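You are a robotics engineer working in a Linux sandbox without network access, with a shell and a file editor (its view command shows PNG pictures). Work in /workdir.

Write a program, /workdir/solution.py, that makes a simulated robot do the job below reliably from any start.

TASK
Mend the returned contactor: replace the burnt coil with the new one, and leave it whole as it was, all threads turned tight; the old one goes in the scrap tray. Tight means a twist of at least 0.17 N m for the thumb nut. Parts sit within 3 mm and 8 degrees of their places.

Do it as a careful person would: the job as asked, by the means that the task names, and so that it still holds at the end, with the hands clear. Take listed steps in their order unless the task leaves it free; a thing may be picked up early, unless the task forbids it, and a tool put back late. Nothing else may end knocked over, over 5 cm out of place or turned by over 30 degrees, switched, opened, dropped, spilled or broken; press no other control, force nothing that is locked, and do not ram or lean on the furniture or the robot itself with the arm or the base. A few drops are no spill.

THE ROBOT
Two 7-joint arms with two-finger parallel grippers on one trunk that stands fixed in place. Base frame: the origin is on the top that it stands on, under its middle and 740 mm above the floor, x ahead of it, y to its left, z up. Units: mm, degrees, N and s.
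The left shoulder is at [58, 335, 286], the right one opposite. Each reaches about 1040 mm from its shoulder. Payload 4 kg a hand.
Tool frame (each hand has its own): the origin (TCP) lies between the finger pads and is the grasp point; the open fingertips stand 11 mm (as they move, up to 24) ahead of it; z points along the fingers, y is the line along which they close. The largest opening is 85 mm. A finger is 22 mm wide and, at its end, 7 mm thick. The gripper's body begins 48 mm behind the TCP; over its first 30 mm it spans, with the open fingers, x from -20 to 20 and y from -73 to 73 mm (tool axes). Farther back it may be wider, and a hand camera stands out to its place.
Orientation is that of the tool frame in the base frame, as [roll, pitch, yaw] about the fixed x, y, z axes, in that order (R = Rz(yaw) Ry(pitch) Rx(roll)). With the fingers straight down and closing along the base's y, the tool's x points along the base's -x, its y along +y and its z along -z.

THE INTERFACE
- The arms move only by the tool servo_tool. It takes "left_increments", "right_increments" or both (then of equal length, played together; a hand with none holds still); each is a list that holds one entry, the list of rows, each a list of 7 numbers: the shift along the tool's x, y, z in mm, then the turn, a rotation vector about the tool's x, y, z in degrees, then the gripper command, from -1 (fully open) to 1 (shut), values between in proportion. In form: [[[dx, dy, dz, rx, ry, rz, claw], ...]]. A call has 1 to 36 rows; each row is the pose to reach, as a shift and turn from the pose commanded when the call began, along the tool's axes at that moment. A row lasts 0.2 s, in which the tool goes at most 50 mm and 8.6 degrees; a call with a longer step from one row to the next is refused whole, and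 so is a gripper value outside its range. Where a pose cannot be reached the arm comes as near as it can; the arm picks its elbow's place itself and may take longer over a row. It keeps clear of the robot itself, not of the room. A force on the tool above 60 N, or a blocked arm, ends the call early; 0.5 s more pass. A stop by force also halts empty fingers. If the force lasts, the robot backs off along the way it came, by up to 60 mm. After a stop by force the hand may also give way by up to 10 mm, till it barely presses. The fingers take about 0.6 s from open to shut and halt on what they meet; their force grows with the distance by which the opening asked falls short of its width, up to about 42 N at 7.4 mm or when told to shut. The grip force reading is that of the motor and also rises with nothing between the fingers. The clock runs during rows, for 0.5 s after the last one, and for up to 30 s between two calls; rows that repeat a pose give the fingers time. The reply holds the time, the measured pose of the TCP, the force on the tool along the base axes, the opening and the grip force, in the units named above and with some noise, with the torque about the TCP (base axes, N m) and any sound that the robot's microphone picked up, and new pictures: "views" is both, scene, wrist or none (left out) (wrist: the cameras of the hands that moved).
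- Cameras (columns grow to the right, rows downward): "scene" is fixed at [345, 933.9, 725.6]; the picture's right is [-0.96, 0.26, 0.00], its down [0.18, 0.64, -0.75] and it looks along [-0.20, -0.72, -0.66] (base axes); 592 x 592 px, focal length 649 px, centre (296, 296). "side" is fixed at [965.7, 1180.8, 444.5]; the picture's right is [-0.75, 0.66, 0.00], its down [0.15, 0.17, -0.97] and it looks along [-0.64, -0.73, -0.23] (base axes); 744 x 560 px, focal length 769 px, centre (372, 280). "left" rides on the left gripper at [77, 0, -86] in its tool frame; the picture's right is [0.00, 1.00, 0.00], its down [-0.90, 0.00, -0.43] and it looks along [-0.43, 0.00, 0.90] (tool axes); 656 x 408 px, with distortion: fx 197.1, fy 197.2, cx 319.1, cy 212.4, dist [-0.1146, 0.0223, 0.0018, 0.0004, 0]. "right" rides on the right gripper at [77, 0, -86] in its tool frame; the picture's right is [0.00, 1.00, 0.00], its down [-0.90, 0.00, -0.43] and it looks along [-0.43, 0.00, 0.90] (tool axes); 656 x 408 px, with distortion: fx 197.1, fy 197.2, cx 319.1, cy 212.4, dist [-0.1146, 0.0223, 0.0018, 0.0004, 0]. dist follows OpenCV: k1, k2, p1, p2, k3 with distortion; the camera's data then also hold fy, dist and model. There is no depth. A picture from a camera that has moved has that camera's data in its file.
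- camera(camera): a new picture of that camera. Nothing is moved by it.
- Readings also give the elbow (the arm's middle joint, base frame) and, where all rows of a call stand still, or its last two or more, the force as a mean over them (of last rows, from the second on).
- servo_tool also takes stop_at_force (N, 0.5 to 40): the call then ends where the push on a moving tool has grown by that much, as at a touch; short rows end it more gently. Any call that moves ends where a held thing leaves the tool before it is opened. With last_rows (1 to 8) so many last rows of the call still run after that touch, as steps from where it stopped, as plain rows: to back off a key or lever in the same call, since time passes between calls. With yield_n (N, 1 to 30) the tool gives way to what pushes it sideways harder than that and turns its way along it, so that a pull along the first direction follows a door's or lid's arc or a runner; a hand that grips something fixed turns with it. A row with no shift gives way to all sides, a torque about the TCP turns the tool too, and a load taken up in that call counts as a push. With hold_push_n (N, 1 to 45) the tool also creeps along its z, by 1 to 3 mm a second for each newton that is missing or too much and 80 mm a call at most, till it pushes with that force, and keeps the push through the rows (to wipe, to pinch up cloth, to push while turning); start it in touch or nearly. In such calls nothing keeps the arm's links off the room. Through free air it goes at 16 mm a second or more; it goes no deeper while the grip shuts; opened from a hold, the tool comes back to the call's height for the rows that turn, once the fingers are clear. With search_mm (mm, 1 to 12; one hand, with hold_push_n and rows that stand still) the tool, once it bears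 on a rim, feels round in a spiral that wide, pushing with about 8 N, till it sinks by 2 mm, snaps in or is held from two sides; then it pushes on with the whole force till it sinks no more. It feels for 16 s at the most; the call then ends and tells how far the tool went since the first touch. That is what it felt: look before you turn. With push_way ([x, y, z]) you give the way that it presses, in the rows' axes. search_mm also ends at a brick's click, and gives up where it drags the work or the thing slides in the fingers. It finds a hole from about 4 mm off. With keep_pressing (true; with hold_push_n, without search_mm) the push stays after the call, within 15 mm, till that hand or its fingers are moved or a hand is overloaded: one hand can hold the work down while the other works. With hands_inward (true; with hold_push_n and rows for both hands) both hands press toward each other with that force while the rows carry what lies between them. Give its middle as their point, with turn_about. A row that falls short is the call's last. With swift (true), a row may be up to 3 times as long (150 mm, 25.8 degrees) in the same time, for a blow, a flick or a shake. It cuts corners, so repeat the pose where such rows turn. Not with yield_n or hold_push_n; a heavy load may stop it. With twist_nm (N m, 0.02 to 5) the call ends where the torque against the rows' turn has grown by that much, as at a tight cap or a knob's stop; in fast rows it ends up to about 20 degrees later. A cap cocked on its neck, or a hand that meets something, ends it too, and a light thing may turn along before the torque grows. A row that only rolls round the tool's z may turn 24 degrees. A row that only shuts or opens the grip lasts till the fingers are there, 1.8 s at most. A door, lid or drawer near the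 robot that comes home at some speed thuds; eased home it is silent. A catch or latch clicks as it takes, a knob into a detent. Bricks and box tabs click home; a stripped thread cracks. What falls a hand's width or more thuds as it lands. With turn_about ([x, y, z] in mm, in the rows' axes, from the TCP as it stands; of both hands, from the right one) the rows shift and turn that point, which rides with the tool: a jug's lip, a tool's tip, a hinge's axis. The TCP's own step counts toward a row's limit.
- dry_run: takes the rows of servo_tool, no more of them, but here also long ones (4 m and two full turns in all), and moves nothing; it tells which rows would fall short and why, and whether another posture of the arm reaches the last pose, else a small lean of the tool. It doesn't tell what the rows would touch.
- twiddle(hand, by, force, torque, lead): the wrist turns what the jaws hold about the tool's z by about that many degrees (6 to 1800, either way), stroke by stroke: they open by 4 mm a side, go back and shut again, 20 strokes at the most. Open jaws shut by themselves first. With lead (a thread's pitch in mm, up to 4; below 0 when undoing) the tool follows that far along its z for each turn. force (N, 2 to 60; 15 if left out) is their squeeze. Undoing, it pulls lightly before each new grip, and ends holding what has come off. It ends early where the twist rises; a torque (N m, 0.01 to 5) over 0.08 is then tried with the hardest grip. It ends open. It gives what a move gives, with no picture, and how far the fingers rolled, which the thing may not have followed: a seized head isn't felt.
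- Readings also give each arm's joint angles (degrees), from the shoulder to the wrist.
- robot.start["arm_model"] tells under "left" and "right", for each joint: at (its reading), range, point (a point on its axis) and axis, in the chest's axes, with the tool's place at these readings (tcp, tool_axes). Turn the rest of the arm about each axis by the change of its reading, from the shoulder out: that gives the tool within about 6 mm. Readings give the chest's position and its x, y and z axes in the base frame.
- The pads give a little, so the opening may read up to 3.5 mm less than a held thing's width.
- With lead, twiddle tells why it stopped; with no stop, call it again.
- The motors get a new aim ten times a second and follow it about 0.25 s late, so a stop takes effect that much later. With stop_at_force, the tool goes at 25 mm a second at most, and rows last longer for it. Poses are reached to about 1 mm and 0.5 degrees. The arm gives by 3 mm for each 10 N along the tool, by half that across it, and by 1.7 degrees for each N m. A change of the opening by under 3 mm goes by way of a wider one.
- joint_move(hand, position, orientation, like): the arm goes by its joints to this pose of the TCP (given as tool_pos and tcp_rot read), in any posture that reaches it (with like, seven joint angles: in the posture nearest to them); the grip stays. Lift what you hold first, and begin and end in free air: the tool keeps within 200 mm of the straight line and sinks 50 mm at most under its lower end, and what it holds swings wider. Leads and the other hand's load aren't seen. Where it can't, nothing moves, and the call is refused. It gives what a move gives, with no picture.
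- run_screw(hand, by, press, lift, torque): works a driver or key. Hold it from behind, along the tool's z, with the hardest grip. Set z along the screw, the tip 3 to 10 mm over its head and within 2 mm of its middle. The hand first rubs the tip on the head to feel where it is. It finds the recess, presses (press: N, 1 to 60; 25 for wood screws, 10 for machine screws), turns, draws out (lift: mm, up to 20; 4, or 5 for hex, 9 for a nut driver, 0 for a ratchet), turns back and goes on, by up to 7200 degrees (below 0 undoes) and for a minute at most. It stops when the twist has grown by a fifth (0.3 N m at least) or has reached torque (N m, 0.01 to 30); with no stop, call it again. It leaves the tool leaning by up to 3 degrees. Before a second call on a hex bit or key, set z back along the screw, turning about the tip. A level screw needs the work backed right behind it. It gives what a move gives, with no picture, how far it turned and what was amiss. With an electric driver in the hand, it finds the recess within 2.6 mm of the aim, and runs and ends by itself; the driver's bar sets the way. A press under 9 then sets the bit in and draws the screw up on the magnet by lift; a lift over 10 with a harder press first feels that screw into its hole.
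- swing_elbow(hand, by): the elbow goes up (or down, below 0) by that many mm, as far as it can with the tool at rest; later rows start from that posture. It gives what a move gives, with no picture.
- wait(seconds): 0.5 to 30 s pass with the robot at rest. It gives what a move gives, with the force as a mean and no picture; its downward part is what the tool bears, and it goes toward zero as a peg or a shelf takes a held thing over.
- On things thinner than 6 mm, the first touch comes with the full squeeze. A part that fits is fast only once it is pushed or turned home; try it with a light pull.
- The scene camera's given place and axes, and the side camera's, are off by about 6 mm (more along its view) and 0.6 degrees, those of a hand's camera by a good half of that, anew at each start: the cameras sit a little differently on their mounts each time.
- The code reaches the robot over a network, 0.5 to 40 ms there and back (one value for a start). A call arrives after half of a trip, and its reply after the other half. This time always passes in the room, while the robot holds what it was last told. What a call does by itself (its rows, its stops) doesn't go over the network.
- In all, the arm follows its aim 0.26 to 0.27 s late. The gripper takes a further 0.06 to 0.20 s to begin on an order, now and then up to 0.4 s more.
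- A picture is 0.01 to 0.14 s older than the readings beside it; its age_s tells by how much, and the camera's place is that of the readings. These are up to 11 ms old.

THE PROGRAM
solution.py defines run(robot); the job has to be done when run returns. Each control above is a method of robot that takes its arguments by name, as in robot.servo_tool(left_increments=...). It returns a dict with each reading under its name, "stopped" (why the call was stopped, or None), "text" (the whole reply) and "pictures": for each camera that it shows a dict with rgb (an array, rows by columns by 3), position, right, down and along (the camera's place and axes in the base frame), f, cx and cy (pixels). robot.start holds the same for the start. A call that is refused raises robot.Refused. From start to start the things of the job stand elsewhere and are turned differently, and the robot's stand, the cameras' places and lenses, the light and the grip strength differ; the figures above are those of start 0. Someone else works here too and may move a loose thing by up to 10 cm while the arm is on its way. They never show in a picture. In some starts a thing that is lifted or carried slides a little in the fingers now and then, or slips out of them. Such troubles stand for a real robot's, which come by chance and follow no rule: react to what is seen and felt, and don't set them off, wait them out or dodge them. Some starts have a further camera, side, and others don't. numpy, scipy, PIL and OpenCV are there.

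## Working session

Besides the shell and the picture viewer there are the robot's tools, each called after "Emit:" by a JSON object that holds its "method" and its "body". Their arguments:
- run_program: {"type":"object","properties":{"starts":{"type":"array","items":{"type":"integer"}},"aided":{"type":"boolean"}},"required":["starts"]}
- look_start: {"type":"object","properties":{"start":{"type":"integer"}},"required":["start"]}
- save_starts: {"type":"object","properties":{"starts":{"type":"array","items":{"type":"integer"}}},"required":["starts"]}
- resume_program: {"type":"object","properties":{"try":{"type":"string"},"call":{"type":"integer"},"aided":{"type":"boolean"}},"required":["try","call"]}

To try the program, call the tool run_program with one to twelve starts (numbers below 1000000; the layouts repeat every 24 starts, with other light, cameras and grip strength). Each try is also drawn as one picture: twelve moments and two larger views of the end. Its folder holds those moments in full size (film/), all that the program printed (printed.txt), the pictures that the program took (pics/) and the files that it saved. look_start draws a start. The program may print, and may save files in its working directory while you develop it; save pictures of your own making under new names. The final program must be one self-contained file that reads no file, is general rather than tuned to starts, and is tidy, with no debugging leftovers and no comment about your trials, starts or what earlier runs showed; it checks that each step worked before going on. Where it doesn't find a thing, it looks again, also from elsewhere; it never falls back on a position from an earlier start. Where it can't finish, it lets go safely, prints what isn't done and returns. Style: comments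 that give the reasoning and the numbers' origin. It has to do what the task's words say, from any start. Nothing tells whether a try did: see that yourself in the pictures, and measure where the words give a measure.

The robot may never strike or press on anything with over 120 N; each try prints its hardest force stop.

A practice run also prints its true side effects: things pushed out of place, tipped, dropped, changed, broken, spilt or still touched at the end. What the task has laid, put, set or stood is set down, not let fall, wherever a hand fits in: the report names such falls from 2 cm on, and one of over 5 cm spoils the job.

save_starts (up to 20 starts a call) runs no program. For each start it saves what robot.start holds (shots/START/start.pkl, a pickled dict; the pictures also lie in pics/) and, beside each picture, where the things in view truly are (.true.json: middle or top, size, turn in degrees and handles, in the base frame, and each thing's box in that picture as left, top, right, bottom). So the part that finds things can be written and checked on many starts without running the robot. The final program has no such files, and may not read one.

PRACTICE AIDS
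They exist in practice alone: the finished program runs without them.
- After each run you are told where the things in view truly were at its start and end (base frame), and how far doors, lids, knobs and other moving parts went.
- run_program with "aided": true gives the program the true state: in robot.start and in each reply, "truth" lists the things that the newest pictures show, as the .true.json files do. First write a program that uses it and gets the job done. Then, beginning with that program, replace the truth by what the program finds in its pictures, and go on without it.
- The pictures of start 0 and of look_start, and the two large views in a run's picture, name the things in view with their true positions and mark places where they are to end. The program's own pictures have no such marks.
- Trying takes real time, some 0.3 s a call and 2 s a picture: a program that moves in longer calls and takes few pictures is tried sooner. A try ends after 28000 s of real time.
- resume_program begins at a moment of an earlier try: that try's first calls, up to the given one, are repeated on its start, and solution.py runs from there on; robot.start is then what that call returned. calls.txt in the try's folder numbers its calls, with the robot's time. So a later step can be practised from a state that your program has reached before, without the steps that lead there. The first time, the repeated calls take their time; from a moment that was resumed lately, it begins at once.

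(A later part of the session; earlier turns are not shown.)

```bash
cd /workdir; cat src/c_vision.py
```

```text
# ---------------------------------------------------------------------------
# Seeing: the models are laid over the pictures and moved till they match.
# ---------------------------------------------------------------------------

def sample(image, uv):
    flat = np.asarray(uv, np.float32).reshape(-1, 2)
    table = np.resize(flat, (len(flat) // 512 + 1, 512, 2))    # remap takes no very long rows
    values = cv2.remap(image, table, None, cv2.INTER_LINEAR, borderMode=cv2.BORDER_REPLICATE)
    return values.reshape(-1, 3)[:len(flat)].reshape(*uv.shape[:-1], 3)


def colour_of(tone):
    """Brightness and two hues of pixels, such that shading changes only the first."""
    r, g, b = np.moveaxis(tone, -1, 0)
    light = (r + g + b) / 3
    return np.stack([np.log(light + 0.08), (r - g) / (light + 0.15), ((r + g) / 2 - b) / (light + 0.15)], -1)


def likelihood(colour, material):
    """Log density of a colour on a material, with long tails for glints and blurred edges."""
    off = np.sum(((colour - MEAN[material]) / SPREAD[material]) ** 2, axis=-1)
    return -4.5 * np.log1p(off / 6) - np.log(SPREAD[material]).sum(-1)


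def evidence(colour, material, behind):
    """How much better a colour fits the material than whatever would be seen without it."""
    ground = np.maximum(likelihood(colour, MATERIALS.index('bench')), likelihood(colour, MATERIALS.index('shade')) - 1)
    ground = np.maximum(ground - np.where(behind == 0, 0, 2), likelihood(colour, behind))
    gain = likelihood(colour, material) - np.maximum(ground, 0)
    # A pale part on the pale bench tells nothing either way, so a small loss counts as none.
    return np.clip(gain - np.clip(gain, -1.5, 0), -3, 3) / 3


class Camera:
    """The correction to a camera's given place, in its own axes, and how well that is known."""

    def __init__(self):
        self.mount = np.eye(4)
        self.stiffness = np.diag(1 / np.square((3, 3, 6, 0.35, 0.35, 0.35)))    # the stated errors


class View:
    def __init__(self, picture, camera, near=()):
        self.camera, self.near = camera, list(near)
        u, _, vt = np.linalg.svd(np.column_stack([picture['right'], picture['down'], picture['along']]))
        self.given = frame(picture['position'], u @ vt)
        self.focal = np.array([picture['f'], picture.get('fy', picture['f'])])
        self.middle = np.array([picture['cx'], picture['cy']]) - 0.5
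        self.dist = np.array(picture.get('dist', np.zeros(5)), float)
        rgb = np.asarray(picture['rgb'], np.float32)
        # Most of the brighter half of a picture is bench: that sets white balance and exposure.
        pixels = rgb[::6, ::6].reshape(-1, 3)
        light = pixels.min(1)
        self.tone = rgb / np.maximum(np.median(pixels[light >= np.median(light)], axis=0), 1)

    @property
    def pose(self):
        return self.given @ self.camera.mount

    @property
    def eye(self):
        return self.pose[:3, 3]

    def project(self, points):
        """Pixel coordinates, and whether they lie in the picture."""
        local = apply(inv(self.pose), points)
        x, y = np.moveaxis(local[..., :2] / np.maximum(local[..., 2:], 1), -1, 0)
        k1, k2, p1, p2, k3 = self.dist
        r2 = np.minimum(x * x + y * y, 9)
        radial = 1 + r2 * (k1 + r2 * (k2 + r2 * k3))
        uv = self.middle + self.focal * np.stack([x * radial + 2 * p1 * x * y + p2 * (r2 + 2 * x * x),
                                                  y * radial + 2 * p2 * x * y + p1 * (r2 + 2 * y * y)], -1)
        inside = (uv > 2).all(-1) & (uv < np.array(self.tone.shape[1::-1]) - 3).all(-1)
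        return uv, inside & (local[..., 2] > 20) & (r2 < 4)

    def pixel(self, point):
        """The width of a pixel at that point, in mm."""
        return norm(point - self.eye) / self.focal[0]

    def grid(self, centre, step, count):
        """A square of points around centre, facing the camera, and its two directions."""
        across = swing(Z, unit(centre - self.eye))[:, :2].T
        ticks = np.arange(-count, count + 1) * step
        return centre + np.stack(np.meshgrid(ticks, ticks), -1) @ across, across

    def trace(self, things, points):
        """What is seen toward the points: distance, index of the thing, material, face number.

        The robot's own parts count as things past the end of the list."""
        rays = unit(points.reshape(-1, 3) - self.eye)
        depth = np.full(len(rays), np.inf)
        owner, material, face = np.full(len(rays), -1), np.zeros(len(rays), int), np.zeros(len(rays))
        for index, thing in enumerate([*things, *self.near]):
            shape, toward = thing.shape, thing.centre - self.eye
            some = np.flatnonzero(rays @ toward > np.sqrt(max(0, toward @ toward - shape.radius ** 2)) - 1)
            if not len(some):
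                continue
            eye, local = apply(inv(thing.pose), self.eye), rays[some] @ thing.pose[:3, :3]
            far, solid, axis = shape.cast(eye, local)
            nearer = far < depth[some]
            some, far, solid, axis, local = some[nearer], far[nearer], solid[nearer], axis[nearer], local[nearer]
            level = (eye + local * far[:, None])[np.arange(len(far)), axis]
            level = np.where(shape.round[solid] & (axis < 2), solid, level)
            depth[some], owner[some], material[some] = far, index, shape.material[solid]
            face[some] = 1e5 * (index + 1) + 1e3 * (4 * material[some] + axis) + level
        return [a.reshape(points.shape[:-1]) for a in (depth, owner, material, face)]


def match_edges(view, thing, others, reach):
    """Looks for each visible edge of the model within reach pixels of where it should be.

    Returns the points, the directions across the edges, the offsets found along these (mm),
    the width of a pixel there, and how clear each edge was (0 to 1)."""
    spacing = max(3 * view.pixel(thing.centre), thing.shape.radius / 16)
    points, along, _ = thing.shape.outline(apply(inv(thing.pose), view.eye), spacing)
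    points, along = apply(thing.pose, points), along @ thing.pose[:3, :3].T
    across = np.cross(unit(points - view.eye), along)
    keep = view.project(points)[1] & (norm(across) > 0.3)
    points, along, across = points[keep], along[keep], unit(across[keep])
    pixel = view.pixel(points)
    aside = across * pixel[:, None]
    depth, owner, material, face = view.trace([thing, *others], points + np.multiply.outer([-0.7, 0, 0.7], aside))
    keep = ((depth[1] > norm(points - view.eye) - 0.8) & (np.abs(face[0] - face[2]) > 0.5)
            & (owner == 0).any(0) & (owner <= len(others)).all(0))
    points, along, across, pixel, aside = (a[keep] for a in (points, along, across, pixel, aside))
    material = material[:, keep]

    # The profile across each edge, in half pixels, averaged over three pixels along it.
    offsets = np.arange(-2 * reach - 3, 2 * reach + 4) / 2
    uv = view.project(points)[0]
    step, slide = view.project(points + aside)[0] - uv, unit(view.project(points + 0.1 * along)[0] - uv)
    line = uv[:, None] + offsets[:, None] * step[:, None]
    profile = np.mean([sample(view.tone, line + s * slide[:, None]) for s in (-1, 0, 1)], axis=0)
    slope = norm(profile[:, 4:] + profile[:, 3:-1] - profile[:, 1:-3] - profile[:, :-4]) / 2
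    before, peak, after = slope[:, :-2], slope[:, 1:-1], slope[:, 2:]
    contrast = peak / (profile[:, 3:-3].mean(-1) + 0.2)
    clear = contrast ** 2 / (contrast ** 2 + 0.1 ** 2) * ((peak >= before) & (peak > after))
    colour = colour_of(profile)
    sides = likelihood(colour[:, :-6], material[0][:, None]) + likelihood(colour[:, 6:], material[2][:, None])
    merit = (np.log(clear + 1e-3) + 0.5 * np.log(contrast + 1e-3) + 0.15 * sides
             - (offsets[3:-3] / reach) ** 2)
    best = np.arange(len(points)), merit.argmax(1)
    bend = np.minimum(before[best] - 2 * peak[best] + after[best], -1e-6)
    found = offsets[3:-3][best[1]] + np.clip((before[best] - after[best]) / bend, -1, 1) / 4
    return points, across, found * pixel, pixel, clear[best]


# How far a pose may be off (mm and degrees), by the way a thing is supported.
LEVEL = (10, 10, 0.01, 0.01, 0.01, 10)
FREE = (6, 6, 6, 8, 8, 8)
PINCHED = (4, 0.3, 4, 0.5, 5, 0.5)        # in the tool's axes: between the pads it can only slide
FIXED = (0.01,) * 6


def fit(thing, views, others, spread, reaches=(6, 4, 3, 2, 2), axes=np.eye(3), calibrate=False):
    """Moves the thing till its edges lie on those in the pictures (Gauss-Newton).

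    With calibrate, the camera's place on its mount is solved for as well."""
    camera, both = views[0].camera, np.kron(np.eye(2), axes)
    stiffness, total = np.zeros((12, 12)), np.zeros(12)
    stiffness[:6, :6] = both @ np.diag(1 / np.square(spread)) @ both.T
    stiffness[6:, 6:] = camera.stiffness if calibrate else 1e9 * np.eye(6)
    for reach in reaches:
        table = []
        for view in views:
            points, across, found, pixel, clear = match_edges(view, thing, others, reach)
            by_thing = np.c_[across, np.radians(np.cross(points - thing.centre, across))]
            by_camera = -np.c_[across, np.radians(np.cross(points - view.eye, across))] @ np.kron(np.eye(2), view.pose[:3, :3])
            table.append(np.c_[np.c_[by_thing, by_camera, found] / pixel[:, None], clear])
        rows, offsets, weights = np.split(np.vstack(table), [12, 13], axis=1)
        step = np.zeros(12)
        for width in reach * np.array([1, 0.6, 0.4, 0.3, 0.25]):
            weighted = (rows * weights / (1 + ((offsets - rows @ step[:, None]) / width) ** 2)).T
            normal = weighted @ rows + stiffness
            step = np.linalg.solve(normal, weighted @ offsets[:, 0] - stiffness @ total)
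        total += step
        thing.pose = shifted(turned(thing.pose, step[3:6], thing.centre), step[:3])
        if calibrate:
            camera.mount = camera.mount @ frame(step[6:9], rot(step[9:]))
    if calibrate:
        camera.stiffness = np.linalg.inv(np.linalg.inv(normal)[6:, 6:])


def agreement(thing, views, others):
    """The share of the model's edges that the pictures show, and the mean evidence of its colours."""
    edges, colours = [np.zeros(10)], [np.zeros(10)]    # a thing hardly in view is not well seen
    for view in views:
        _, _, found, pixel, clear = match_edges(view, thing, others, 2)
        edges.append(clear * np.exp(-0.5 * (found / pixel / 0.8) ** 2))
        points, _ = view.grid(thing.centre, thing.shape.radius / 18, 20)
        uv, inside = view.project(points)
        _, owner, material, _ = view.trace([thing, *others], points)
        shown = inside & (owner == 0)
        if shown.any():
            behind = view.trace(others, points[shown])[2]
            colours.append(evidence(colour_of(sample(view.tone, uv[shown])), material[shown], behind))
    return np.concatenate(edges).mean(), np.concatenate(colours).mean()


def grain(image):
    """The direction of the edges in a small picture, as a doubled angle times their clearness."""
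    gx, gy = (cv2.Sobel(image, cv2.CV_32F, *d) / 4 for d in ((1, 0), (0, 1)))
    xx, yy, xy = ((a * b).sum(-1) for a, b in ((gx, gx), (gy, gy), (gx, gy)))
    floor = (0.15 * (image.mean(-1) + 0.2)) ** 2
    return cv2.GaussianBlur(np.stack([xx - yy, 2 * xy], -1) / (xx + yy + floor)[..., None], (0, 0), 0.7)


def smoothed(view, centre, step):
    return cv2.GaussianBlur(view.tone, (0, 0), max(0.3, 0.4 * step / view.pixel(centre)))


def template_scores(shape, attitudes, view, others, centre, step, size, margin):
    """Slides a small drawing of the shape in each attitude over the picture around centre."""
    points, across = view.grid(centre, step, size + margin)
    uv, inside = view.project(points)
    depth, owner, behind, _ = view.trace(others, points)
    shown = inside & (depth > norm(centre - view.eye) - 0.5 * shape.radius) & (owner < len(others))
    tone = sample(smoothed(view, centre, step), uv)
    materials = np.unique(shape.material)
    layers = np.dstack([*(evidence(colour_of(tone), m, behind) for m in materials), grain(tone)]) * shown[..., None]
    side = 2 * size + 1
    patches = np.lib.stride_tricks.sliding_window_view(layers.astype(np.float32), (side, side), (0, 1))
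    patches = patches.reshape((2 * margin + 1) ** 2, -1)

    rays = unit(view.grid(centre, step, size)[0].reshape(-1, 3) - view.eye)
    paint = np.random.default_rng(0).random((3 * len(MATERIALS) + 1, 3), np.float32)
    drawings = []
    for R in attitudes:
        far, solid, axis = shape.cast((view.eye - centre) @ R + shape.centre, rays @ R)
        material = np.where(np.isfinite(far), shape.material[solid], -1).reshape(side, side)
        edges = grain(paint[np.where(material < 0, -1, 3 * material + axis.reshape(side, side))])
        # Edges are scaled so that a busy drawing has no advantage over a plain one.
        edges *= 2 * size / (np.sqrt((edges ** 2).sum()) + 1e-6)
        drawings.append(np.concatenate([material == materials[:, None, None], np.moveaxis(edges, -1, 0)]).ravel())
    return (patches @ np.array(drawings, np.float32).T).reshape(2 * margin + 1, 2 * margin + 1, -1), across


def propose(shape, attitudes, views, others, centre, radius, supports, count):
    """The best few poses of a shape that rests at one of the heights in supports near centre."""
    size = 15
    step = shape.radius / (size - 1)
    ticks = np.arange(-radius, radius + 1, step)
    drops = np.array([-((shape.hull - shape.centre) @ R[2]).min() for R in attitudes])
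    places = np.array(list(itertools.product(centre[0] + ticks, centre[1] + ticks, supports)))
    places = places[:, None] + drops[:, None] * Z
    centre = places.mean((0, 1))
    margin = min(22, int(np.abs(places - centre).max() / step) + 2)
    total = np.zeros(places.shape[:2])
    for view in views:
        if view.project(centre)[1]:
            scores, across = template_scores(shape, attitudes, view, others, centre, step, size, margin)
            rays, toward = places - view.eye, centre - view.eye
            on_grid = (rays * (toward @ toward / (rays @ toward))[..., None] - toward) @ across.T
            cell = np.clip(np.rint(on_grid / step).astype(int) + margin, 0, 2 * margin)
            total += scores[cell[..., 1], cell[..., 0], np.arange(len(attitudes))]
    poses = []
    for a in np.argsort(-total.max(0)):
        R, place = attitudes[a], places[total[:, a].argmax(), a]
        pose = frame(place - R @ shape.centre, R)
        if len(poses) < count and all(norm(rotvec(R.T @ p[:3, :3])) > 25 for p in poses):
            poses.append(pose)
    return poses, total.max() / size ** 2


def seeds(telltales, size, height, views, others, centre, radius):
    """Places where unexplained patches of the telltale colours show, the strongest first."""
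    step = max(4.0, size / 6)
    ticks = np.arange(-radius, radius + 1, step)
    points = np.stack([*np.meshgrid(centre[0] + ticks, centre[1] + ticks), np.full((len(ticks),) * 2, height)], -1)
    maps = []
    for view in views:
        uv, inside = view.project(points)
        _, owner, behind, _ = view.trace(others, points)
        colour = colour_of(sample(view.tone, uv))
        # What belongs to a known thing is no news, and neither is the blur along its rim.
        signs = [weight * evidence(colour, MATERIALS.index(m), 0) * ~grown(behind == MATERIALS.index(m), 2)
                 for m, weight in telltales.items()]
        busy = np.isin(owner, [i for i, t in enumerate(others) if t.shape is LEAFLET]) | (owner >= len(others))
        sign = np.maximum(np.max(signs, axis=0), 0) * (inside & ~grown(busy, 2))
        # A patch much larger than the thing is something else.
        maps.append(np.maximum(0, cv2.GaussianBlur(sign, (0, 0), 0.35 * size / step)
                               - cv2.GaussianBlur(sign, (0, 0), 1.2 * size / step)))
    strength = np.max(maps, axis=0) + np.mean(maps, axis=0)
    window = np.ones((int(2 * size / step) | 1,) * 2)
    peaks = (strength >= cv2.dilate(strength, window)) & (strength > 0.01)
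    return points[peaks][np.argsort(-strength[peaks])]


def grown(mask, cells):
    return cv2.dilate(mask.astype(np.uint8), np.ones((2 * cells + 1,) * 2)).astype(bool)
```

```bash
cd /workdir; cat src/d_arm.py
```

```text
# ---------------------------------------------------------------------------
# The arms: reach, clearance and motion.
# ---------------------------------------------------------------------------

UPPER_ARM, FOREARM, HAND = 421.0, 314.0, 309.5    # link lengths, from the arm model
MAX_TILT = 52                                     # beyond this the hand's body meets the bench
SQUEEZE = 12                                      # asked below a part's width: the full grip force


class Mishap(Exception):
    """A step went wrong in a way that a fresh look and another try may put right."""


class Stuck(Exception):
    """The job cannot be finished."""


def down(heading):
    """Fingers straight down, with the camera (the tool's x) toward that bearing."""
    return rot(heading * Z) @ np.diag([1.0, -1.0, -1.0])


def backed(tool, distance):
    return tool @ frame(-distance * Z)


def rod(start, end, radius):
    """A link of the robot as a thing."""
    start, length = np.asarray(start, float), norm(np.subtract(end, start))
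    shape = Shape(disc('grey', 0, 0, 2 * radius, (0, length)))
    return Thing('robot', shape, frame(start, swing(Z, unit(end - start))))


# The stand between the arms: foot, clamp and leaning pole, measured in the room's pictures.
STAND = [rod((0, 0, 0), (0, 0, 70), 50), rod((-95, 0, 100), (80, 0, 100), 36), rod((0, 0, 70), (-175, 0, 900), 28)]


def hand_spheres(opening):
    """Rows of x, y, z and radius that enclose the hand, in the tool frame."""
    inner, tip = opening / 2, fingertip(opening)
    half = [(x, inner + 3.5, tip - z, 3.7) for x in (-7.3, 0, 7.3) for z in (3.7, 11, 20, 30)]
    half += [(x, inner + 10, tip - z, 5.5) for x in (-5, 5) for z in (11, 22, 34)]
    half += [(0, inner + 12, tip - 50, 17), (0, 30 + 0.6 * inner, -55, 19), (0, 45, -78, 21), (0, 16, -68, 21),
             (22, 22, -100, 22), (-22, 22, -100, 22), (65, 25, -152, 25)]
    body = [(83, 0, -100, 25), (60, 0, -115, 18), (-45, 0, -96, 25)] + [(0, 0, -z, 47) for z in range(124, 320, 31)]
    return np.vstack([half, np.array(half) * (1, -1, 1, 1), body])


def load_spheres(shape):
    """Spheres that fill a held part's bounding box, in its own frame."""
    radius = 6.0
    ticks = [np.linspace(-h, h, int(h / 5) + 2) for h in shape.size / 2 - radius]
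    points = shape.centre + np.array(list(itertools.product(*ticks)))
    points = points[shape.distance(points) < 2]
    return np.c_[points, np.full(len(points), radius)]


def gaps(points, radii, things):
    """For each row of spheres, the least distance to any of the things."""
    least = np.full(len(points), 200.0)
    for thing in things:
        local, shape = apply(inv(thing.pose), points), thing.shape
        gap = norm(np.maximum(np.abs(local - shape.centre) - shape.size / 2, 0)) - radii
        close = gap < 25
        gap[close] = shape.distance(local[close]) - np.broadcast_to(radii, gap.shape)[close]
        least = np.minimum(least, gap.min(-1))
    return least


class Arm:
    def __init__(self, cell, name):
        self.cell, self.name, self.camera = cell, name, Camera()
        base, shoulder = self.joint_points()[:2]
        self.shoulder = np.r_[base[:2], shoulder[2]]
        self.column = rod(self.shoulder * (1, 1, 0), self.shoulder + 55 * Z, 56)
        self.aim, self.opening = self.pose, 85.0
        self.held = self.hold = None    # the part in the fingers, and its pose in the tool frame

    def reading(self, key):
        return np.array(self.cell.reply[f'{self.name}_{key}'], float)

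    @property
    def pose(self):
        return frame(self.reading('tool_pos'),
                     Rotation.from_euler('xyz', self.reading('tcp_rot'), degrees=True).as_matrix())

    def joint_points(self):
        start = self.cell.robot.start
        model, T = start['arm_model'][self.name], frame(start['chest position'], np.transpose(start['chest axes']))
        points = []
        for point, axis, at, now in zip(model['point'], model['axis'], model['at'], self.reading('joint angles')):
            points.append(apply(T, point))
            T = T @ turned(np.eye(4), unit(axis) * (now - at), np.array(point))
        return points

    def links(self):
        """The moving links as they stand now, without the fingers."""
        _, shoulder, _, elbow, _, wrist, _ = self.joint_points()
        over = 45 * unit(elbow - shoulder)
        palm, camera, behind = apply(self.pose, [(0, 0, -80), (108, 0, -115), (-70, 0, -115)])
        return [rod(shoulder, elbow + over, 55), rod(elbow, wrist + 40 * unit(wrist - elbow), 50),
                rod(wrist, palm, 50), rod(camera, behind, 45)]

    def fingers(self):
        return Thing('robot', finger_shape(self.reading('grip_width')), self.pose)

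    # -- what the arm can do ------------------------------------------------

    def posture(self, tools):
        """Elbow, wrist, last joint's angle and room to the joint limits, with the elbow kept up."""
        x, z = tools[:, :3, 0], tools[:, :3, 2]
        wrist = tools[:, :3, 3] - HAND * z
        line = wrist - self.shoulder
        span, side = norm(line), unit(np.cross(Z, line))
        lift = np.arccos(np.clip((UPPER_ARM ** 2 + span ** 2 - FOREARM ** 2) / (2 * UPPER_ARM * span), -1, 1))[:, None]
        elbow = self.shoulder + UPPER_ARM * (np.cos(lift) * unit(line) + np.sin(lift) * np.cross(unit(line), side))
        forearm = unit(wrist - elbow)
        hinge, bend = unit(np.cross(forearm, z)), angle_between(forearm, z)
        roll = np.degrees(np.arctan2(np.sum(x * hinge, -1), np.sum(x * np.cross(z, hinge), -1)))
        tilt = angle_between(z, -Z)
        # The elbow's range allows a span of 243 to 735 mm, the wrist bends by 117 degrees at most,
        # and a nearly straight wrist would have to spin to follow a tilt.
        room = np.min([(span - 250) / 3, (728 - span) / 3, 112 - bend, bend - np.minimum(tilt + 2, 15),
                       125 - angle_between(hinge, side), 168 - np.abs(roll), 170 - np.abs(bearing(line)),
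                       (MAX_TILT - tilt) * 5, (norm(line[:, :2]) - 170) / 3], axis=0)
        return elbow, wrist, roll, room

    def spheres(self, tools, opening, load=None):
        local = hand_spheres(opening) if load is None else np.vstack([hand_spheres(opening), load])
        return local[:, :3] @ tools[:, :3, :3].transpose(0, 2, 1) + tools[:, None, :3, 3], local[:, 3]

    def link_spheres(self, tools):
        elbow, wrist, _, _ = self.posture(tools)
        t = np.linspace(0.15, 1, 7)[:, None]
        return np.hstack([a[:, None] + t * (b - a)[:, None] for a, b in ((elbow, wrist), (self.shoulder[None], elbow))]), 50.0

    def clearance(self, tools, opening, things, load=None, bench=True):
        """The least gap between the arm at each tool pose and the bench, the stand or the things."""
        fixed = [*STAND, *things, self.other.column]
        points, radii = self.spheres(tools, opening, load)
        gap = np.minimum(gaps(points, radii, [*fixed, self.column]), gaps(*self.link_spheres(tools), fixed))
        return np.minimum(gap, (points[..., 2] - radii).min(1)) if bench else gap

    @property
    def other(self):
        return next(arm for arm in self.cell.arms if arm is not self)

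    def polar(self, tool):
        """Bearing and distance from the shoulder, height, tilt and roll. Moving evenly in these
        keeps the hand off its own column and the last joint inside its range."""
        line = tool[:3, 3] - self.shoulder * (1, 1, 0)
        R = rot(-bearing(line) * Z) @ tool[:3, :3]
        lean = swing(-Z, R[:, 2])
        roll = bearing(lean.T @ R[:, 0])
        roll += 360 * np.round((self.posture(tool[None])[2][0] - roll) / 360)
        return np.array([bearing(line), norm(line[:2]), line[2], *rotvec(lean)[:2], roll])

    def from_polar(self, polar):
        turn, distance, height, lean_x, lean_y, roll = polar
        return frame(self.shoulder * (1, 1, 0), rot(turn * Z)) @ frame((distance, 0, height),
                                                                     rot((lean_x, lean_y, 0)) @ down(roll))

    def leg(self, a, b, stride, turn, eased=False):
        """Tool poses from polar a to b, at most stride mm and turn degrees apart."""
        d = b - a
        length = norm([np.radians(d[0]) * max(a[1], b[1]), d[1], d[2]])
        angle = abs(d[0] + d[5]) + norm(d[3:5]) + abs(d[0]) * np.radians(max(norm(a[3:5]), norm(b[3:5])))
        speeds = np.ones(int(max(length / stride, angle / turn)) + 1)
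        if eased:
            speeds = np.r_[0.3, 0.7, speeds[1:], 0.7, 0.3]
        return [self.from_polar(a + d * s) for s in np.cumsum(speeds) / speeds.sum()]

    def route(self, goal):
        """Polar waypoints to the goal: straight, else as low over things as will do, else round them."""
        things = [*self.cell.things_but(self.held), *self.other.links(), self.other.fingers()]
        load = None
        if self.held:
            load = load_spheres(self.held.shape)
            load[:, :3] = apply(self.hold, load[:, :3])
        opening = max(self.opening, self.reading('grip_width'))
        ends = np.array([self.aim, goal])
        slack, end_gaps = min(0, self.posture(ends)[3].min()) - 3, self.clearance(ends, opening, things, load)

        def free(a, b):
            tools = np.array([self.from_polar(a), *self.leg(a, b, 12, 6)])
            _, _, roll, room = self.posture(tools)
            if room.min() < slack or np.abs(np.diff(roll)).max() > 45:
                return False
            # Near either end the way may be as tight as that end is.
            off = norm(tools[:, None, :3, 3] - ends[:, :3, 3]) + angle_between(tools[:, None, :3, 0], ends[:, :3, 0]) / 2
            needed = np.minimum(14, (np.minimum(end_gaps, 14) - 2 + off / 25).min(1))
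            return (self.clearance(tools, opening, things, load) >= needed).all()

        def raised(polar, height):
            return np.r_[polar[:2], max(polar[2], height), polar[3:]]

        a, b = self.polar(self.aim), self.polar(goal)
        heights = [h for h in (0, 110, 150, 190, 240, 310, 380) if h == 0 or h > min(a[2], b[2])]
        ways = [[a, b]] * bool(abs(a[2] - b[2]) < 30 or norm(ends[0, :2, 3] - ends[1, :2, 3]) < 30)
        ways += [[a, raised(a, h or b[2]), raised(b, h or a[2]), b] for h in heights]
        chance = np.random.default_rng(1)
        for k in range(150):
            mix, height = chance.random(6), chance.choice(heights)
            via = a + mix * (b - a) + chance.normal(size=6) * (10, 70, 0, 0, 0, 50) * (0.3 + k / 100)
            via[3:5] *= chance.random() < 0.5
            ways.append([a, raised(a, height * (k % 2)), raised(via, height), raised(b, height * (k % 4 < 2)), b])
        for way in ways:
            legs = [(p, q) for p, q in zip(way, way[1:]) if np.abs(p - q).max() > 1e-3]
            if all(free(p, q) for p, q in legs):
                return legs
        return None

    # -- moving -------------------------------------------------------------

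    def send(self, rows, **options):
        """One servo call. Returns why it stopped early, or None."""
        rows = np.array(rows, float)
        self.aim = self.aim @ frame(rows[-1, :3], rot(rows[-1, 3:6]))
        self.opening = rows[-1, 6]
        rows[:, 6] = np.clip(1 - 2 * rows[:, 6] / 85, -1, 1)
        reply = self.cell.call('servo_tool', **{f'{self.name}_increments': [rows.tolist()]}, **options)
        short = any('out of reach' in key for key in reply)
        if reply['stopped'] or short:
            self.aim = self.pose
        if self.held:
            # Empty fingers close to the opening asked, which is well under the part's width.
            if self.reading('grip_width') < self.opening + SQUEEZE / 3 or 'left the tool' in str(reply['stopped']):
                self.held.sure, self.held = False, None
                raise Mishap('a part slipped out of the fingers')
            self.held.pose = self.pose @ self.hold
        if short:
            self.raise_elbow()
            raise Mishap(f'the {self.name} arm fell short of a pose')
        return reply['stopped']

    def follow(self, tools, **options):
        while tools:
            steps = [inv(self.aim) @ tool for tool in tools[:36]]
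            rows = [[*step[:3, 3], *rotvec(step[:3, :3]), self.opening] for step in steps]
            # Rotation vectors wrap at half a turn, so a call ends before that.
            rows = list(itertools.takewhile(lambda row: norm(row[3:6]) < 150, rows))
            stopped = self.send(rows, **options)
            if stopped:
                return stopped
            tools = tools[len(rows):]
        return None

    def raise_elbow(self):
        """The servo lets the elbow wander as the hand turns; planning counts on it being up."""
        if abs(self.reading('joint angles')[2]) > 12:
            self.cell.call('swing_elbow', hand=self.name, by=300)
            self.aim = self.pose

    def travel(self, goal, right_of_way=True):
        if right_of_way:
            self.cell.make_way(self, [goal])
        if abs(self.reading('joint angles')[2]) > 35:
            self.raise_elbow()
        legs = self.route(goal)
        if legs is None:
            raise Mishap(f'the {self.name} arm has no free way')
        tools = [tool for a, b in legs for tool in self.leg(a, b, 42, 7.8, eased=True)]
        if self.follow(tools + [goal]):
            raise Mishap(f'the {self.name} arm was stopped on its way')

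    def settle(self, goal, within=0.3):
        """The arm reaches poses to about 1 mm but reads them to 0.1, so the rest is made up."""
        for _ in range(4):
            left = inv(self.pose) @ goal
            if norm(left[:3, 3]) < within and norm(rotvec(left[:3, :3])) < within:
                break
            self.aim = self.pose
            self.slide(goal, 5, pause=2)
        self.aim = goal

    def slide(self, goal, stride, force=None, pause=0):
        """Moves straight, stride mm a row. With a force (N), stops at a touch and says so."""
        start, step = self.aim, inv(self.aim) @ goal
        turn = rotvec(step[:3, :3])
        count = int(max(norm(step[:3, 3]) / stride, norm(turn) / 5)) + 1
        tools = [start @ frame(step[:3, 3] * s, rot(turn * s)) for s in np.arange(1, count + 1) / count]
        return bool(self.follow(tools + [goal] * pause, **({'stop_at_force': force} if force else {})))

    def set_fingers(self, opening):
        self.send([[0, 0, 0, 0, 0, 0, min(opening, 85)]] * 2)
        return float(self.reading('grip_width'))

    def look(self):
        picture = self.cell.robot.camera(camera=self.name)['pictures'][self.name]
        near = [self.fingers(), self.other.fingers(), *self.other.links(), *self.cell.fixtures()]
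        if self.held:
            near.append(Thing('held', self.held.shape, self.pose @ self.hold))
        return View(picture, self.camera, near)
```

```bash
cd /workdir; cat src/e_cell.py
```

```text
# ---------------------------------------------------------------------------
# The work cell: where everything is, and how it is found.
# ---------------------------------------------------------------------------

SEEN = 0.5    # the least quality (see Cell.quality) at which a thing counts as recognised


def resting_attitudes(shape):
    """One rotation for each face of the hull that the shape can lie on, upright first."""
    hull, attitudes = ConvexHull(shape.hull), [np.eye(3)]
    for corners, plane in zip(shape.hull[hull.simplices], hull.equations):
        sides = np.roll(corners, 1, axis=0) - corners
        inside = np.cross(unit(sides), shape.centre - corners) @ plane[:3]
        if min(-inside.min(), inside.max()) < 1 and all(angle_between(-R[2], plane[:3]) > 12 for R in attitudes):
            attitudes.append(swing(plane[:3], -Z))
    return attitudes


class Item(Thing):
    """A thing that can be searched for. symmetry is the turn about z that leaves it looking the same."""

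    def __init__(self, name, shape, telltales, symmetry=360):
        super().__init__(name, shape)
        self.telltales, self.symmetry, self.sure = telltales, symmetry, False
        self.attitudes = [np.eye(3)]

    def headings(self, attitudes, step=15):
        """The attitudes turned every way about the vertical, without those that look alike."""
        return [rot(yaw * Z) @ R for R in attitudes
                for yaw in range(0, self.symmetry if abs(R[2, 2]) > 0.99 else 360, step)]


class Part(Item):
    """A part of the contactor.

    seat: its place in the housing. entry: how far above the seat it meets the first tight spot.
    grip: the TCP in its frame when it is held for fitting, across y.
    pinches: (axis, point) for the lines across which the fingers can hold it."""

    def __init__(self, name, shape, telltales, symmetry, seat, entry, grip, pinches):
        super().__init__(name, shape, telltales, symmetry)
        self.seat, self.entry, self.grip, self.pinches = frame(seat), entry, grip, pinches
        self.fitted = self.seat    # its pose in the housing, or None while it is out
        self.attitudes = self.distinct(resting_attitudes(shape))

    def distinct(self, attitudes):
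        kept = []
        for R in attitudes:
            if all(angle_between(rot(turn * Z) @ R[2], K[2]) > 12 for K in kept for turn in range(0, 360, min(self.symmetry, 360) if self.symmetry > 30 else 10)):
                kept.append(R)
        return kept


def make_coil(name, shape, telltales):
    return Part(name, shape, telltales, 360, (0, 0, 25), 20, (0, -1.5, 33),
                [(Y, (0, -1.5, 21)), (X, (0, 0, 15.5)), (Z, (0, 0, 15.5))])


def make_nut(side):
    return Part('thumb nut', NUT, {'brass': 1}, 30, (34 * side, 0, 102), 12, (0, 0, 27.5), [(Y, (0, 0, 11.5))])


class Cell:
    def __init__(self, robot):
        self.robot, self.reply = robot, dict(robot.start)
        self.arms = [Arm(self, 'left'), Arm(self, 'right')]
        self.worker = None    # the arm that works on the contactor
        self.jig, self.housing = Thing('jig', JIG), Thing('housing', HOUSING)
        self.tray = Item('scrap tray', TRAY, {'red': 1}, 180)
        self.board = Item('board', BOARD, {'blue': 1}, 180)
        self.leaflet = Thing('leaflet', LEAFLET)
        self.burnt_coil = make_coil('burnt coil', BURNT_COIL, {'brown': 1})
        self.new_coil = make_coil('new coil', NEW_COIL, {'copper': 1, 'yellow': 0.3})
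        self.new_coil.fitted = None
        self.armature = Part('armature', ARMATURE, {'red': 1, 'steel': 0.3}, 180, (0, 0, 49), 14, (0, 0, 40),
                             [(Y, (0, 0, 29.5)), (X, (0, 0, 16)), (Z, (0, 0, 21.1))])
        self.head = Part('head', HEAD, {'red': 2, 'brass': 2, 'black': 0.3}, 180, (0, 0, 56), 20, (0, 0, 36),
                         [(Y, (0, 0, 23)), (Z, (0, 0, 23))])
        self.nuts = [make_nut(1), make_nut(-1)]
        self.parts = [*self.nuts, self.head, self.armature, self.burnt_coil, self.new_coil]
        self.overview = []    # the pictures of the first look round

    def call(self, control, **arguments):
        reply = getattr(self.robot, control)(**arguments)
        self.reply.update(reply)
        return reply

    def things_but(self, *skipped):
        """The things whose place is known, without those in a hand."""
        skipped += tuple(arm.held for arm in self.arms)
        return [thing for thing in (self.jig, self.housing, self.tray, self.board, self.leaflet, *self.parts)
                if thing.pose is not None and thing not in skipped]

    def fixtures(self):
        return [*STAND, *(arm.column for arm in self.arms)]

    def contactor(self):
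        return [self.jig, self.housing, *(part for part in self.parts if part.fitted is not None)]

    def assembly(self, *base):
        """The housing with the parts now in it, as one rigid thing."""
        shape = Shape(HOUSING.solids, *base, *(part.shape.at(part.fitted[:3, 3]) for part in self.contactor()[2:]))
        item = Item('contactor', shape, {'yellow': 1, 'brass': 1})
        item.pose = self.housing.pose
        return item

    def place_housing(self, pose):
        self.housing.pose = pose
        for part in self.contactor()[2:]:
            part.pose = pose @ part.fitted

    def room_view(self, picture):
        robot = [thing for arm in self.arms for thing in (*arm.links(), arm.fingers())]
        return View(picture, Camera(), robot + self.fixtures())

    # -- keeping the arms apart -----------------------------------------------

    def make_way(self, arm, goals):
        """Sends the other arm off if it stands where this one is going."""
        other = arm.other
        tools = np.array([tool for goal in goals for tool in arm.leg(arm.polar(arm.aim), arm.polar(goal), 60, 45)])
        tools = np.vstack([tools, shifted(tools, 100 * Z)])
        hand, links = arm.spheres(tools, 85), arm.link_spheres(tools)
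        if min(gaps(*spheres, [*other.links(), other.fingers()]).min() for spheres in (hand, links)) > 30:
            return
        busy = np.vstack([hand[0][:, hand[1] > 24].reshape(-1, 3), links[0].reshape(-1, 3)])
        now = other.polar(other.aim)
        polars = [np.array([turn, distance, 380, 0, 0, 0]) for turn in range(-160, 161, 20) for distance in (270, 380)]
        rests = np.array([other.from_polar(polar) for polar in polars])
        points = np.hstack([other.spheres(rests, 85)[0][:, -10:], other.link_spheres(rests)[0][:, :10]])
        room = np.array([norm(p[:, None] - busy).min() - 100 for p in points])
        cost = -np.minimum(room, 90) + 0.2 * np.abs(np.array(polars)[:, 0] - now[0])
        # What stands behind the leaflet is unknown, so the arm does not go there.
        behind = apply(inv(self.jig.pose), rests[:, :3, 3])[:, 1] > 330
        cost[behind | (other.clearance(rests, 85, self.things_but()) < 25)] = np.inf
        for best in np.argsort(cost)[:5]:
            if np.isfinite(cost[best]) and other.route(rests[best]) is not None:
                return other.travel(rests[best], right_of_way=False)

    # -- looking ----------------------------------------------------------------

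    def viewpoints(self, arm, point, height, count):
        """Tool poses from which the arm's camera sees the point from differing sides, and their cost."""
        outward = unit((point - arm.shoulder) * (1, 1, 0))
        options = list(itertools.product(range(0, 360, 30), (0, -70, 70, -140, 140, -250), (0, 45, 100)))
        tools = np.array([frame(point + shift * outward + (height + rise) * Z, down(heading))
                          for heading, shift, rise in options])
        eyes = tools[:, :3, 3] + tools[:, :3, :3] @ (77, 0, -86)
        sight = np.einsum('nij,ni->nj', tools[:, :3, :3], unit(point - eyes))
        # The camera looks 25 degrees inward; from 35 on, the fingers come into its picture.
        inward, aside = np.degrees(np.arctan2(-sight[:, 0], sight[:, 2])), np.abs(sight[:, 1])
        good = (inward > -8) & (inward < 33) & (aside < 0.65) & (arm.posture(tools)[3] > 0)
        good[good] = arm.clearance(tools[good], 85, self.things_but()) > 16
        lines = point + np.linspace(0.05, 1, 12)[:, None] * (eyes - point)[:, None]
        good &= gaps(lines, 0, self.fixtures()) > 8
        cost = norm(eyes - point) / 6 + angle_between(tools[:, :3, 0], arm.aim[:3, 0]) / 30
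        chosen = []
        while good.any() and len(chosen) < count:
            apart = np.min([angle_between(eyes - point, eyes[i] - point) for i in chosen] or [0], axis=0)
            chosen.append(np.argmin(np.where(good, cost - np.minimum(apart, 40), np.inf)))
            good &= norm(eyes - eyes[chosen[-1]]) > 50
        return tools[chosen], cost[chosen].sum() + 100 * (count - len(chosen))

    def look_at(self, point, height, count, arms=None):
        """Pictures of a point from several sides, by the arm that sees it best."""
        arms = arms or [arm for arm in self.arms if arm.held] or self.arms
        offers = [(*self.viewpoints(arm, point, height, count), arm) for arm in arms]
        tools, _, arm = min(offers, key=lambda offer: offer[1] + 20 * (offer[2] is not self.worker))
        if not arm.held and arm.opening < 85:
            arm.set_fingers(85)
        tools = sorted(tools, key=lambda tool: arm.polar(tool)[5], reverse=bool(arm.polar(arm.aim)[5] > 0))
        views = []
        for tool in tools:
            self.make_way(arm, [tool])
            if arm.route(tool) is not None:
                arm.travel(tool)
                views.append(arm.look())
        return views

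    def quality(self, thing, views, others=None):
        edges, colours = agreement(thing, views, self.things_but(thing) if others is None else others)
        return edges + 0.5 * colours

    def supports(self, item, centre, radius):
        """The heights of the surfaces near a point."""
        heights = [0]
        for thing, height in ((self.tray, 4), (self.board, 8), (self.jig, 10)):
            if thing is not item and thing.pose is not None:
                if thing.shape.distance(apply(inv(thing.pose), centre * (1, 1, 0))) < radius:
                    heights.append(height)
        return heights

    def recognise(self, item, views, centre, radius, others):
        """The best pose of the item near centre, and its quality."""
        trial, shape = Thing(item.name, item.shape), item.shape
        loose = isinstance(item, Part)
        supports = self.supports(item, centre, radius) if loose else [0]

        def refined(pose, spread=FREE if loose else LEVEL):
            trial.pose = pose
            fit(trial, views, others, spread)
            return self.quality(trial, views, others), trial.pose

        def best_of(attitudes, heights, count):
            poses, _ = propose(shape, attitudes, views, others, centre, radius, heights, count)
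            return max(map(refined, poses), key=lambda result: result[0])

        results = [best_of(item.headings(item.attitudes), supports, 6 if loose else 2)]
        if loose and results[0][0] < SEEN + 0.2:
            # It may lean on something, or lie askew in the housing.
            tilts = item.distinct([swing(unit(d), Z) for d in itertools.product((-1, -0.4, 0, 0.4, 1), repeat=3)
                                   if max(map(abs, d)) == 1])
            inside = HOUSING.distance(apply(inv(self.housing.pose), centre * (1, 1, 0) + 15 * Z)) < 25
            results.append(best_of(item.headings(tilts, 24), range(0, 110 if inside else 25, 5), 8))
        if item.symmetry == 360 and loose:
            # Only its small terminal block tells a coil from the same coil turned over.
            pose = max(results, key=lambda result: result[0])[1]
            results += [refined(pose @ turned(np.eye(4), 180 * axis, 15.5 * Z)) for axis in (X, Y, Z)]
        score, pose = max(results, key=lambda result: result[0])

        # A thing that nearly lies flat on a known surface does so exactly.
        face = min((R[2] for R in resting_attitudes(shape)), key=lambda up: angle_between(up, pose[2, :3]))
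        flat = turned(pose, rotvec(swing(pose[:3, :3] @ face, Z)), apply(pose, shape.centre))
        above = min(apply(flat, shape.hull)[:, 2].min() - np.array(supports), key=abs)
        if loose and angle_between(face, pose[2, :3]) < 4 and abs(above) < 2.5:
            pose = refined(shifted(flat, -above * Z), LEVEL)[1]
        return pose, score

    def examine(self, item, point, others):
        """Has a close look at a place, and takes the item's pose from it if it is there."""
        top = max(item.shape.radius, 40)
        views = self.look_at(point, top + 35, 3 if isinstance(item, Part) else 2)
        if not views:
            return False
        pose, score = self.recognise(item, views, point, 35, others)
        if score > SEEN:
            item.pose, item.sure = pose, True
        return score > SEEN

    def candidates(self, item, views, others, centre, radius):
        """Poses in which wide pictures seem to show the item, the likeliest first, with scores."""
        shape, found = item.shape, []
        height = 90 if item.name == 'contactor' and self.head.fitted is not None else 15
        for seed in seeds(item.telltales, min(shape.radius, 45 if height > 15 else 90), height, views, others, centre, radius)[:5]:
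            poses, score = propose(shape, item.headings(item.attitudes, 20), views, others, seed,
                                   max(25, 0.6 * shape.radius), [0], 1)
            found.append((score, poses[0]))
        return sorted(found, key=lambda candidate: -candidate[0])

    def search(self, item, others=None):
        """Finds an item: where it was last seen, then in widening circles round that place."""
        others = self.things_but(item) if others is None else others
        origin = (self.housing if item.pose is None else item).centre * (1, 1, 0)
        rings = [(0, 0)] + [(d, turn) for d in (240, 450) for turn in (0, 180, 270, 60, 120, 225, 315)]
        for distance, turn in rings:
            place = origin + self.jig.pose[:3, :3] @ rot(turn * Z) @ (distance * X)
            if apply(inv(self.jig.pose), place)[1] > 300:
                continue
            views = self.look_at(place, 220, 2)
            if distance == 0:
                views.append(self.room_view(self.robot.camera(camera='scene')['pictures']['scene']))
            if not views:
                continue
            found = self.candidates(item, views, others, place, 400)
            points = [apply(pose, item.shape.centre) for score, pose in found[:3] if score > 0.25 * max(found[0][0], 1)]
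            if isinstance(item, Part) and distance == 0 and norm(origin - self.housing.centre * (1, 1, 0)) < 200:
                points.insert(min(1, len(points)), self.housing.centre + 10 * Z)    # it may have fallen back in
            if any(self.examine(item, point, others) for point in points):
                return
        raise Stuck(f'the {item.name} is nowhere to be seen')

    def locate(self, part):
        """Makes sure of a part's pose, and of whether it sits in the housing."""
        part.fitted = None
        self.search(part)
        local = inv(self.housing.pose) @ part.pose
        off = local[:3, 3] - part.seat[:3, 3]
        if norm(off[:2]) < 3 and -3 < off[2] < 9 and tilt_of(local) < 6:
            part.fitted = local

    def confirm(self, item, views):
        """Corrects the pose of a thing that should be about where it was. Returns how far it was off."""
        before, others = item.pose, self.things_but(item)
        fit(item, views, others, LEVEL)
        moved = norm(apply(before, item.shape.centre) - item.centre)
        if self.quality(item, views, others) < SEEN or moved > 8:
            item.pose, item.sure = before, False
            raise Mishap(f'the {item.name} is not where it was')
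        return moved

    def track_contactor(self, views):
        """The jig is loose on the bench and the housing has play in it, so both are measured anew."""
        others = self.things_but(*self.contactor())
        whole = self.assembly(JIG.solids)
        fit(whole, views, others, LEVEL, (8, 5, 3))
        if self.quality(whole, views, others) < 0.8 * SEEN:
            whole.pose = self.housing.pose
            self.search(whole, others)
            self.jig.pose = whole.pose
            self.place_housing(whole.pose)
            raise Mishap('the contactor has been moved')
        self.jig.pose = whole.pose
        self.place_housing(whole.pose)
        top = self.assembly()
        fit(top, views, [self.jig, *others], (1, 1, 0.01, 0.01, 0.01, 1), (3, 2, 2))
        self.place_housing(top.pose)
        fit(self.jig, views, self.things_but(self.jig), LEVEL, (2, 2))

    # -- the first look round -----------------------------------------------------

    def survey(self):
        """Finds the contactor and what stands round it, and calibrates the hand cameras."""
        views = self.overview
        views += [self.room_view(picture) for name, picture in self.robot.start['pictures'].items()
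                  if name in ('scene', 'side')]
        whole = self.assembly(JIG.solids)
        # 370 mm is above everything on the bench. The second round looks from other bearings.
        for turn in (0, -40, 40):
            for arm in self.arms:
                start = arm.polar(arm.aim)
                for roll in np.array([110, 0, -110]) * np.copysign(1, start[5]):
                    tool = arm.from_polar([start[0] + turn * (1 + (turn > 0)), 370, 370, 0, 0, roll])
                    if arm.route(tool) is not None:
                        arm.travel(tool, right_of_way=False)
                        views.append(arm.look())
                        # The pads are in every picture, and tell where the camera sits on the hand.
                        bare = copy.copy(views[-1])
                        bare.near = []
                        fit(Thing('pads', PADS, arm.pose), [bare], [], FIXED, (10, 6, 3, 2), calibrate=True)
            found = self.candidates(whole, views, [], np.array([250.0, 100, 0]), 700)
            if found and found[0][0] > 2:
                break
        else:
            raise Stuck('the contactor is nowhere to be seen')
        whole.pose = found[0][1]
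        fit(whole, views, [], LEVEL)
        self.jig.pose = whole.pose
        self.place_housing(whole.pose)

        above = np.array([self.housing.pose @ frame((x, 0, z), down(0)) for x in (-34, 34) for z in (58, 200)])
        self.worker = max(self.arms, key=lambda arm: -np.abs(norm(above[:, :2, 3] - arm.shoulder[:2]) - 480).max())
        self.find_surroundings()
        views += self.look_at(self.housing.centre, 270, 3, [self.worker])
        self.find_surroundings()

        close = self.look_at(self.housing.centre + 30 * Z, 75, 4, [self.worker])
        whole, others = self.assembly(JIG.solids), self.things_but(*self.contactor())
        fit(whole, close, others, LEVEL, (8, 5, 3))
        self.place_housing(whole.pose)
        self.jig.pose = whole.pose
        for _ in range(2):
            self.track_contactor(close)
            top = self.assembly()
            fit(top, close, [self.jig, *others], LEVEL, (3, 2), calibrate=True)
            self.place_housing(top.pose)
            fit(self.jig, close, self.things_but(self.jig), LEVEL, (3, 2), calibrate=True)
        views += close
        for part in self.contactor()[2:]:
            part.sure = True

    def find_surroundings(self):
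        """The leaflet, the tray, the board and the new coil, as far as the wide pictures show them."""
        views, middle = self.overview, self.housing.centre
        others, options = self.things_but(self.leaflet), []
        for seed in seeds({'brass': 1}, 60, 58, views, others, middle, 520)[:5]:
            attitudes = [rot(yaw * Z) @ LEAFLET_LEAN for yaw in range(0, 360, 15)]
            # The panel's lower edge is 24 mm up the sheet.
            poses, _ = propose(LEAFLET_PANEL, attitudes, views, others, seed, 70, [24 * LEAFLET_LEAN[2, 1]], 1)
            trial = Thing('leaflet', LEAFLET, poses[0])
            fit(trial, views, others, LEVEL, (6, 4, 2))
            options.append((self.quality(trial, views, others), trial.pose))
        score, pose = max(options, key=lambda option: option[0], default=(0, None))
        self.leaflet.pose = pose if score > 0.6 * SEEN else None
        for item in (self.tray, self.board, self.new_coil):
            others = self.things_but(item)
            found = self.candidates(item, views, others, middle, 620)
            item.pose = found[0][1] if found and found[0][0] > 1 else None
            if item.pose is not None and item is not self.new_coil:
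                turns = []
                for turn in (0, 90):    # the board is nearly square
                    item.pose = turned(found[0][1], turn * Z, apply(found[0][1], item.shape.centre))
                    fit(item, views, others, LEVEL)
                    turns.append((self.quality(item, views, others), item.pose))
                item.pose = max(turns, key=lambda option: option[0])[1]
```

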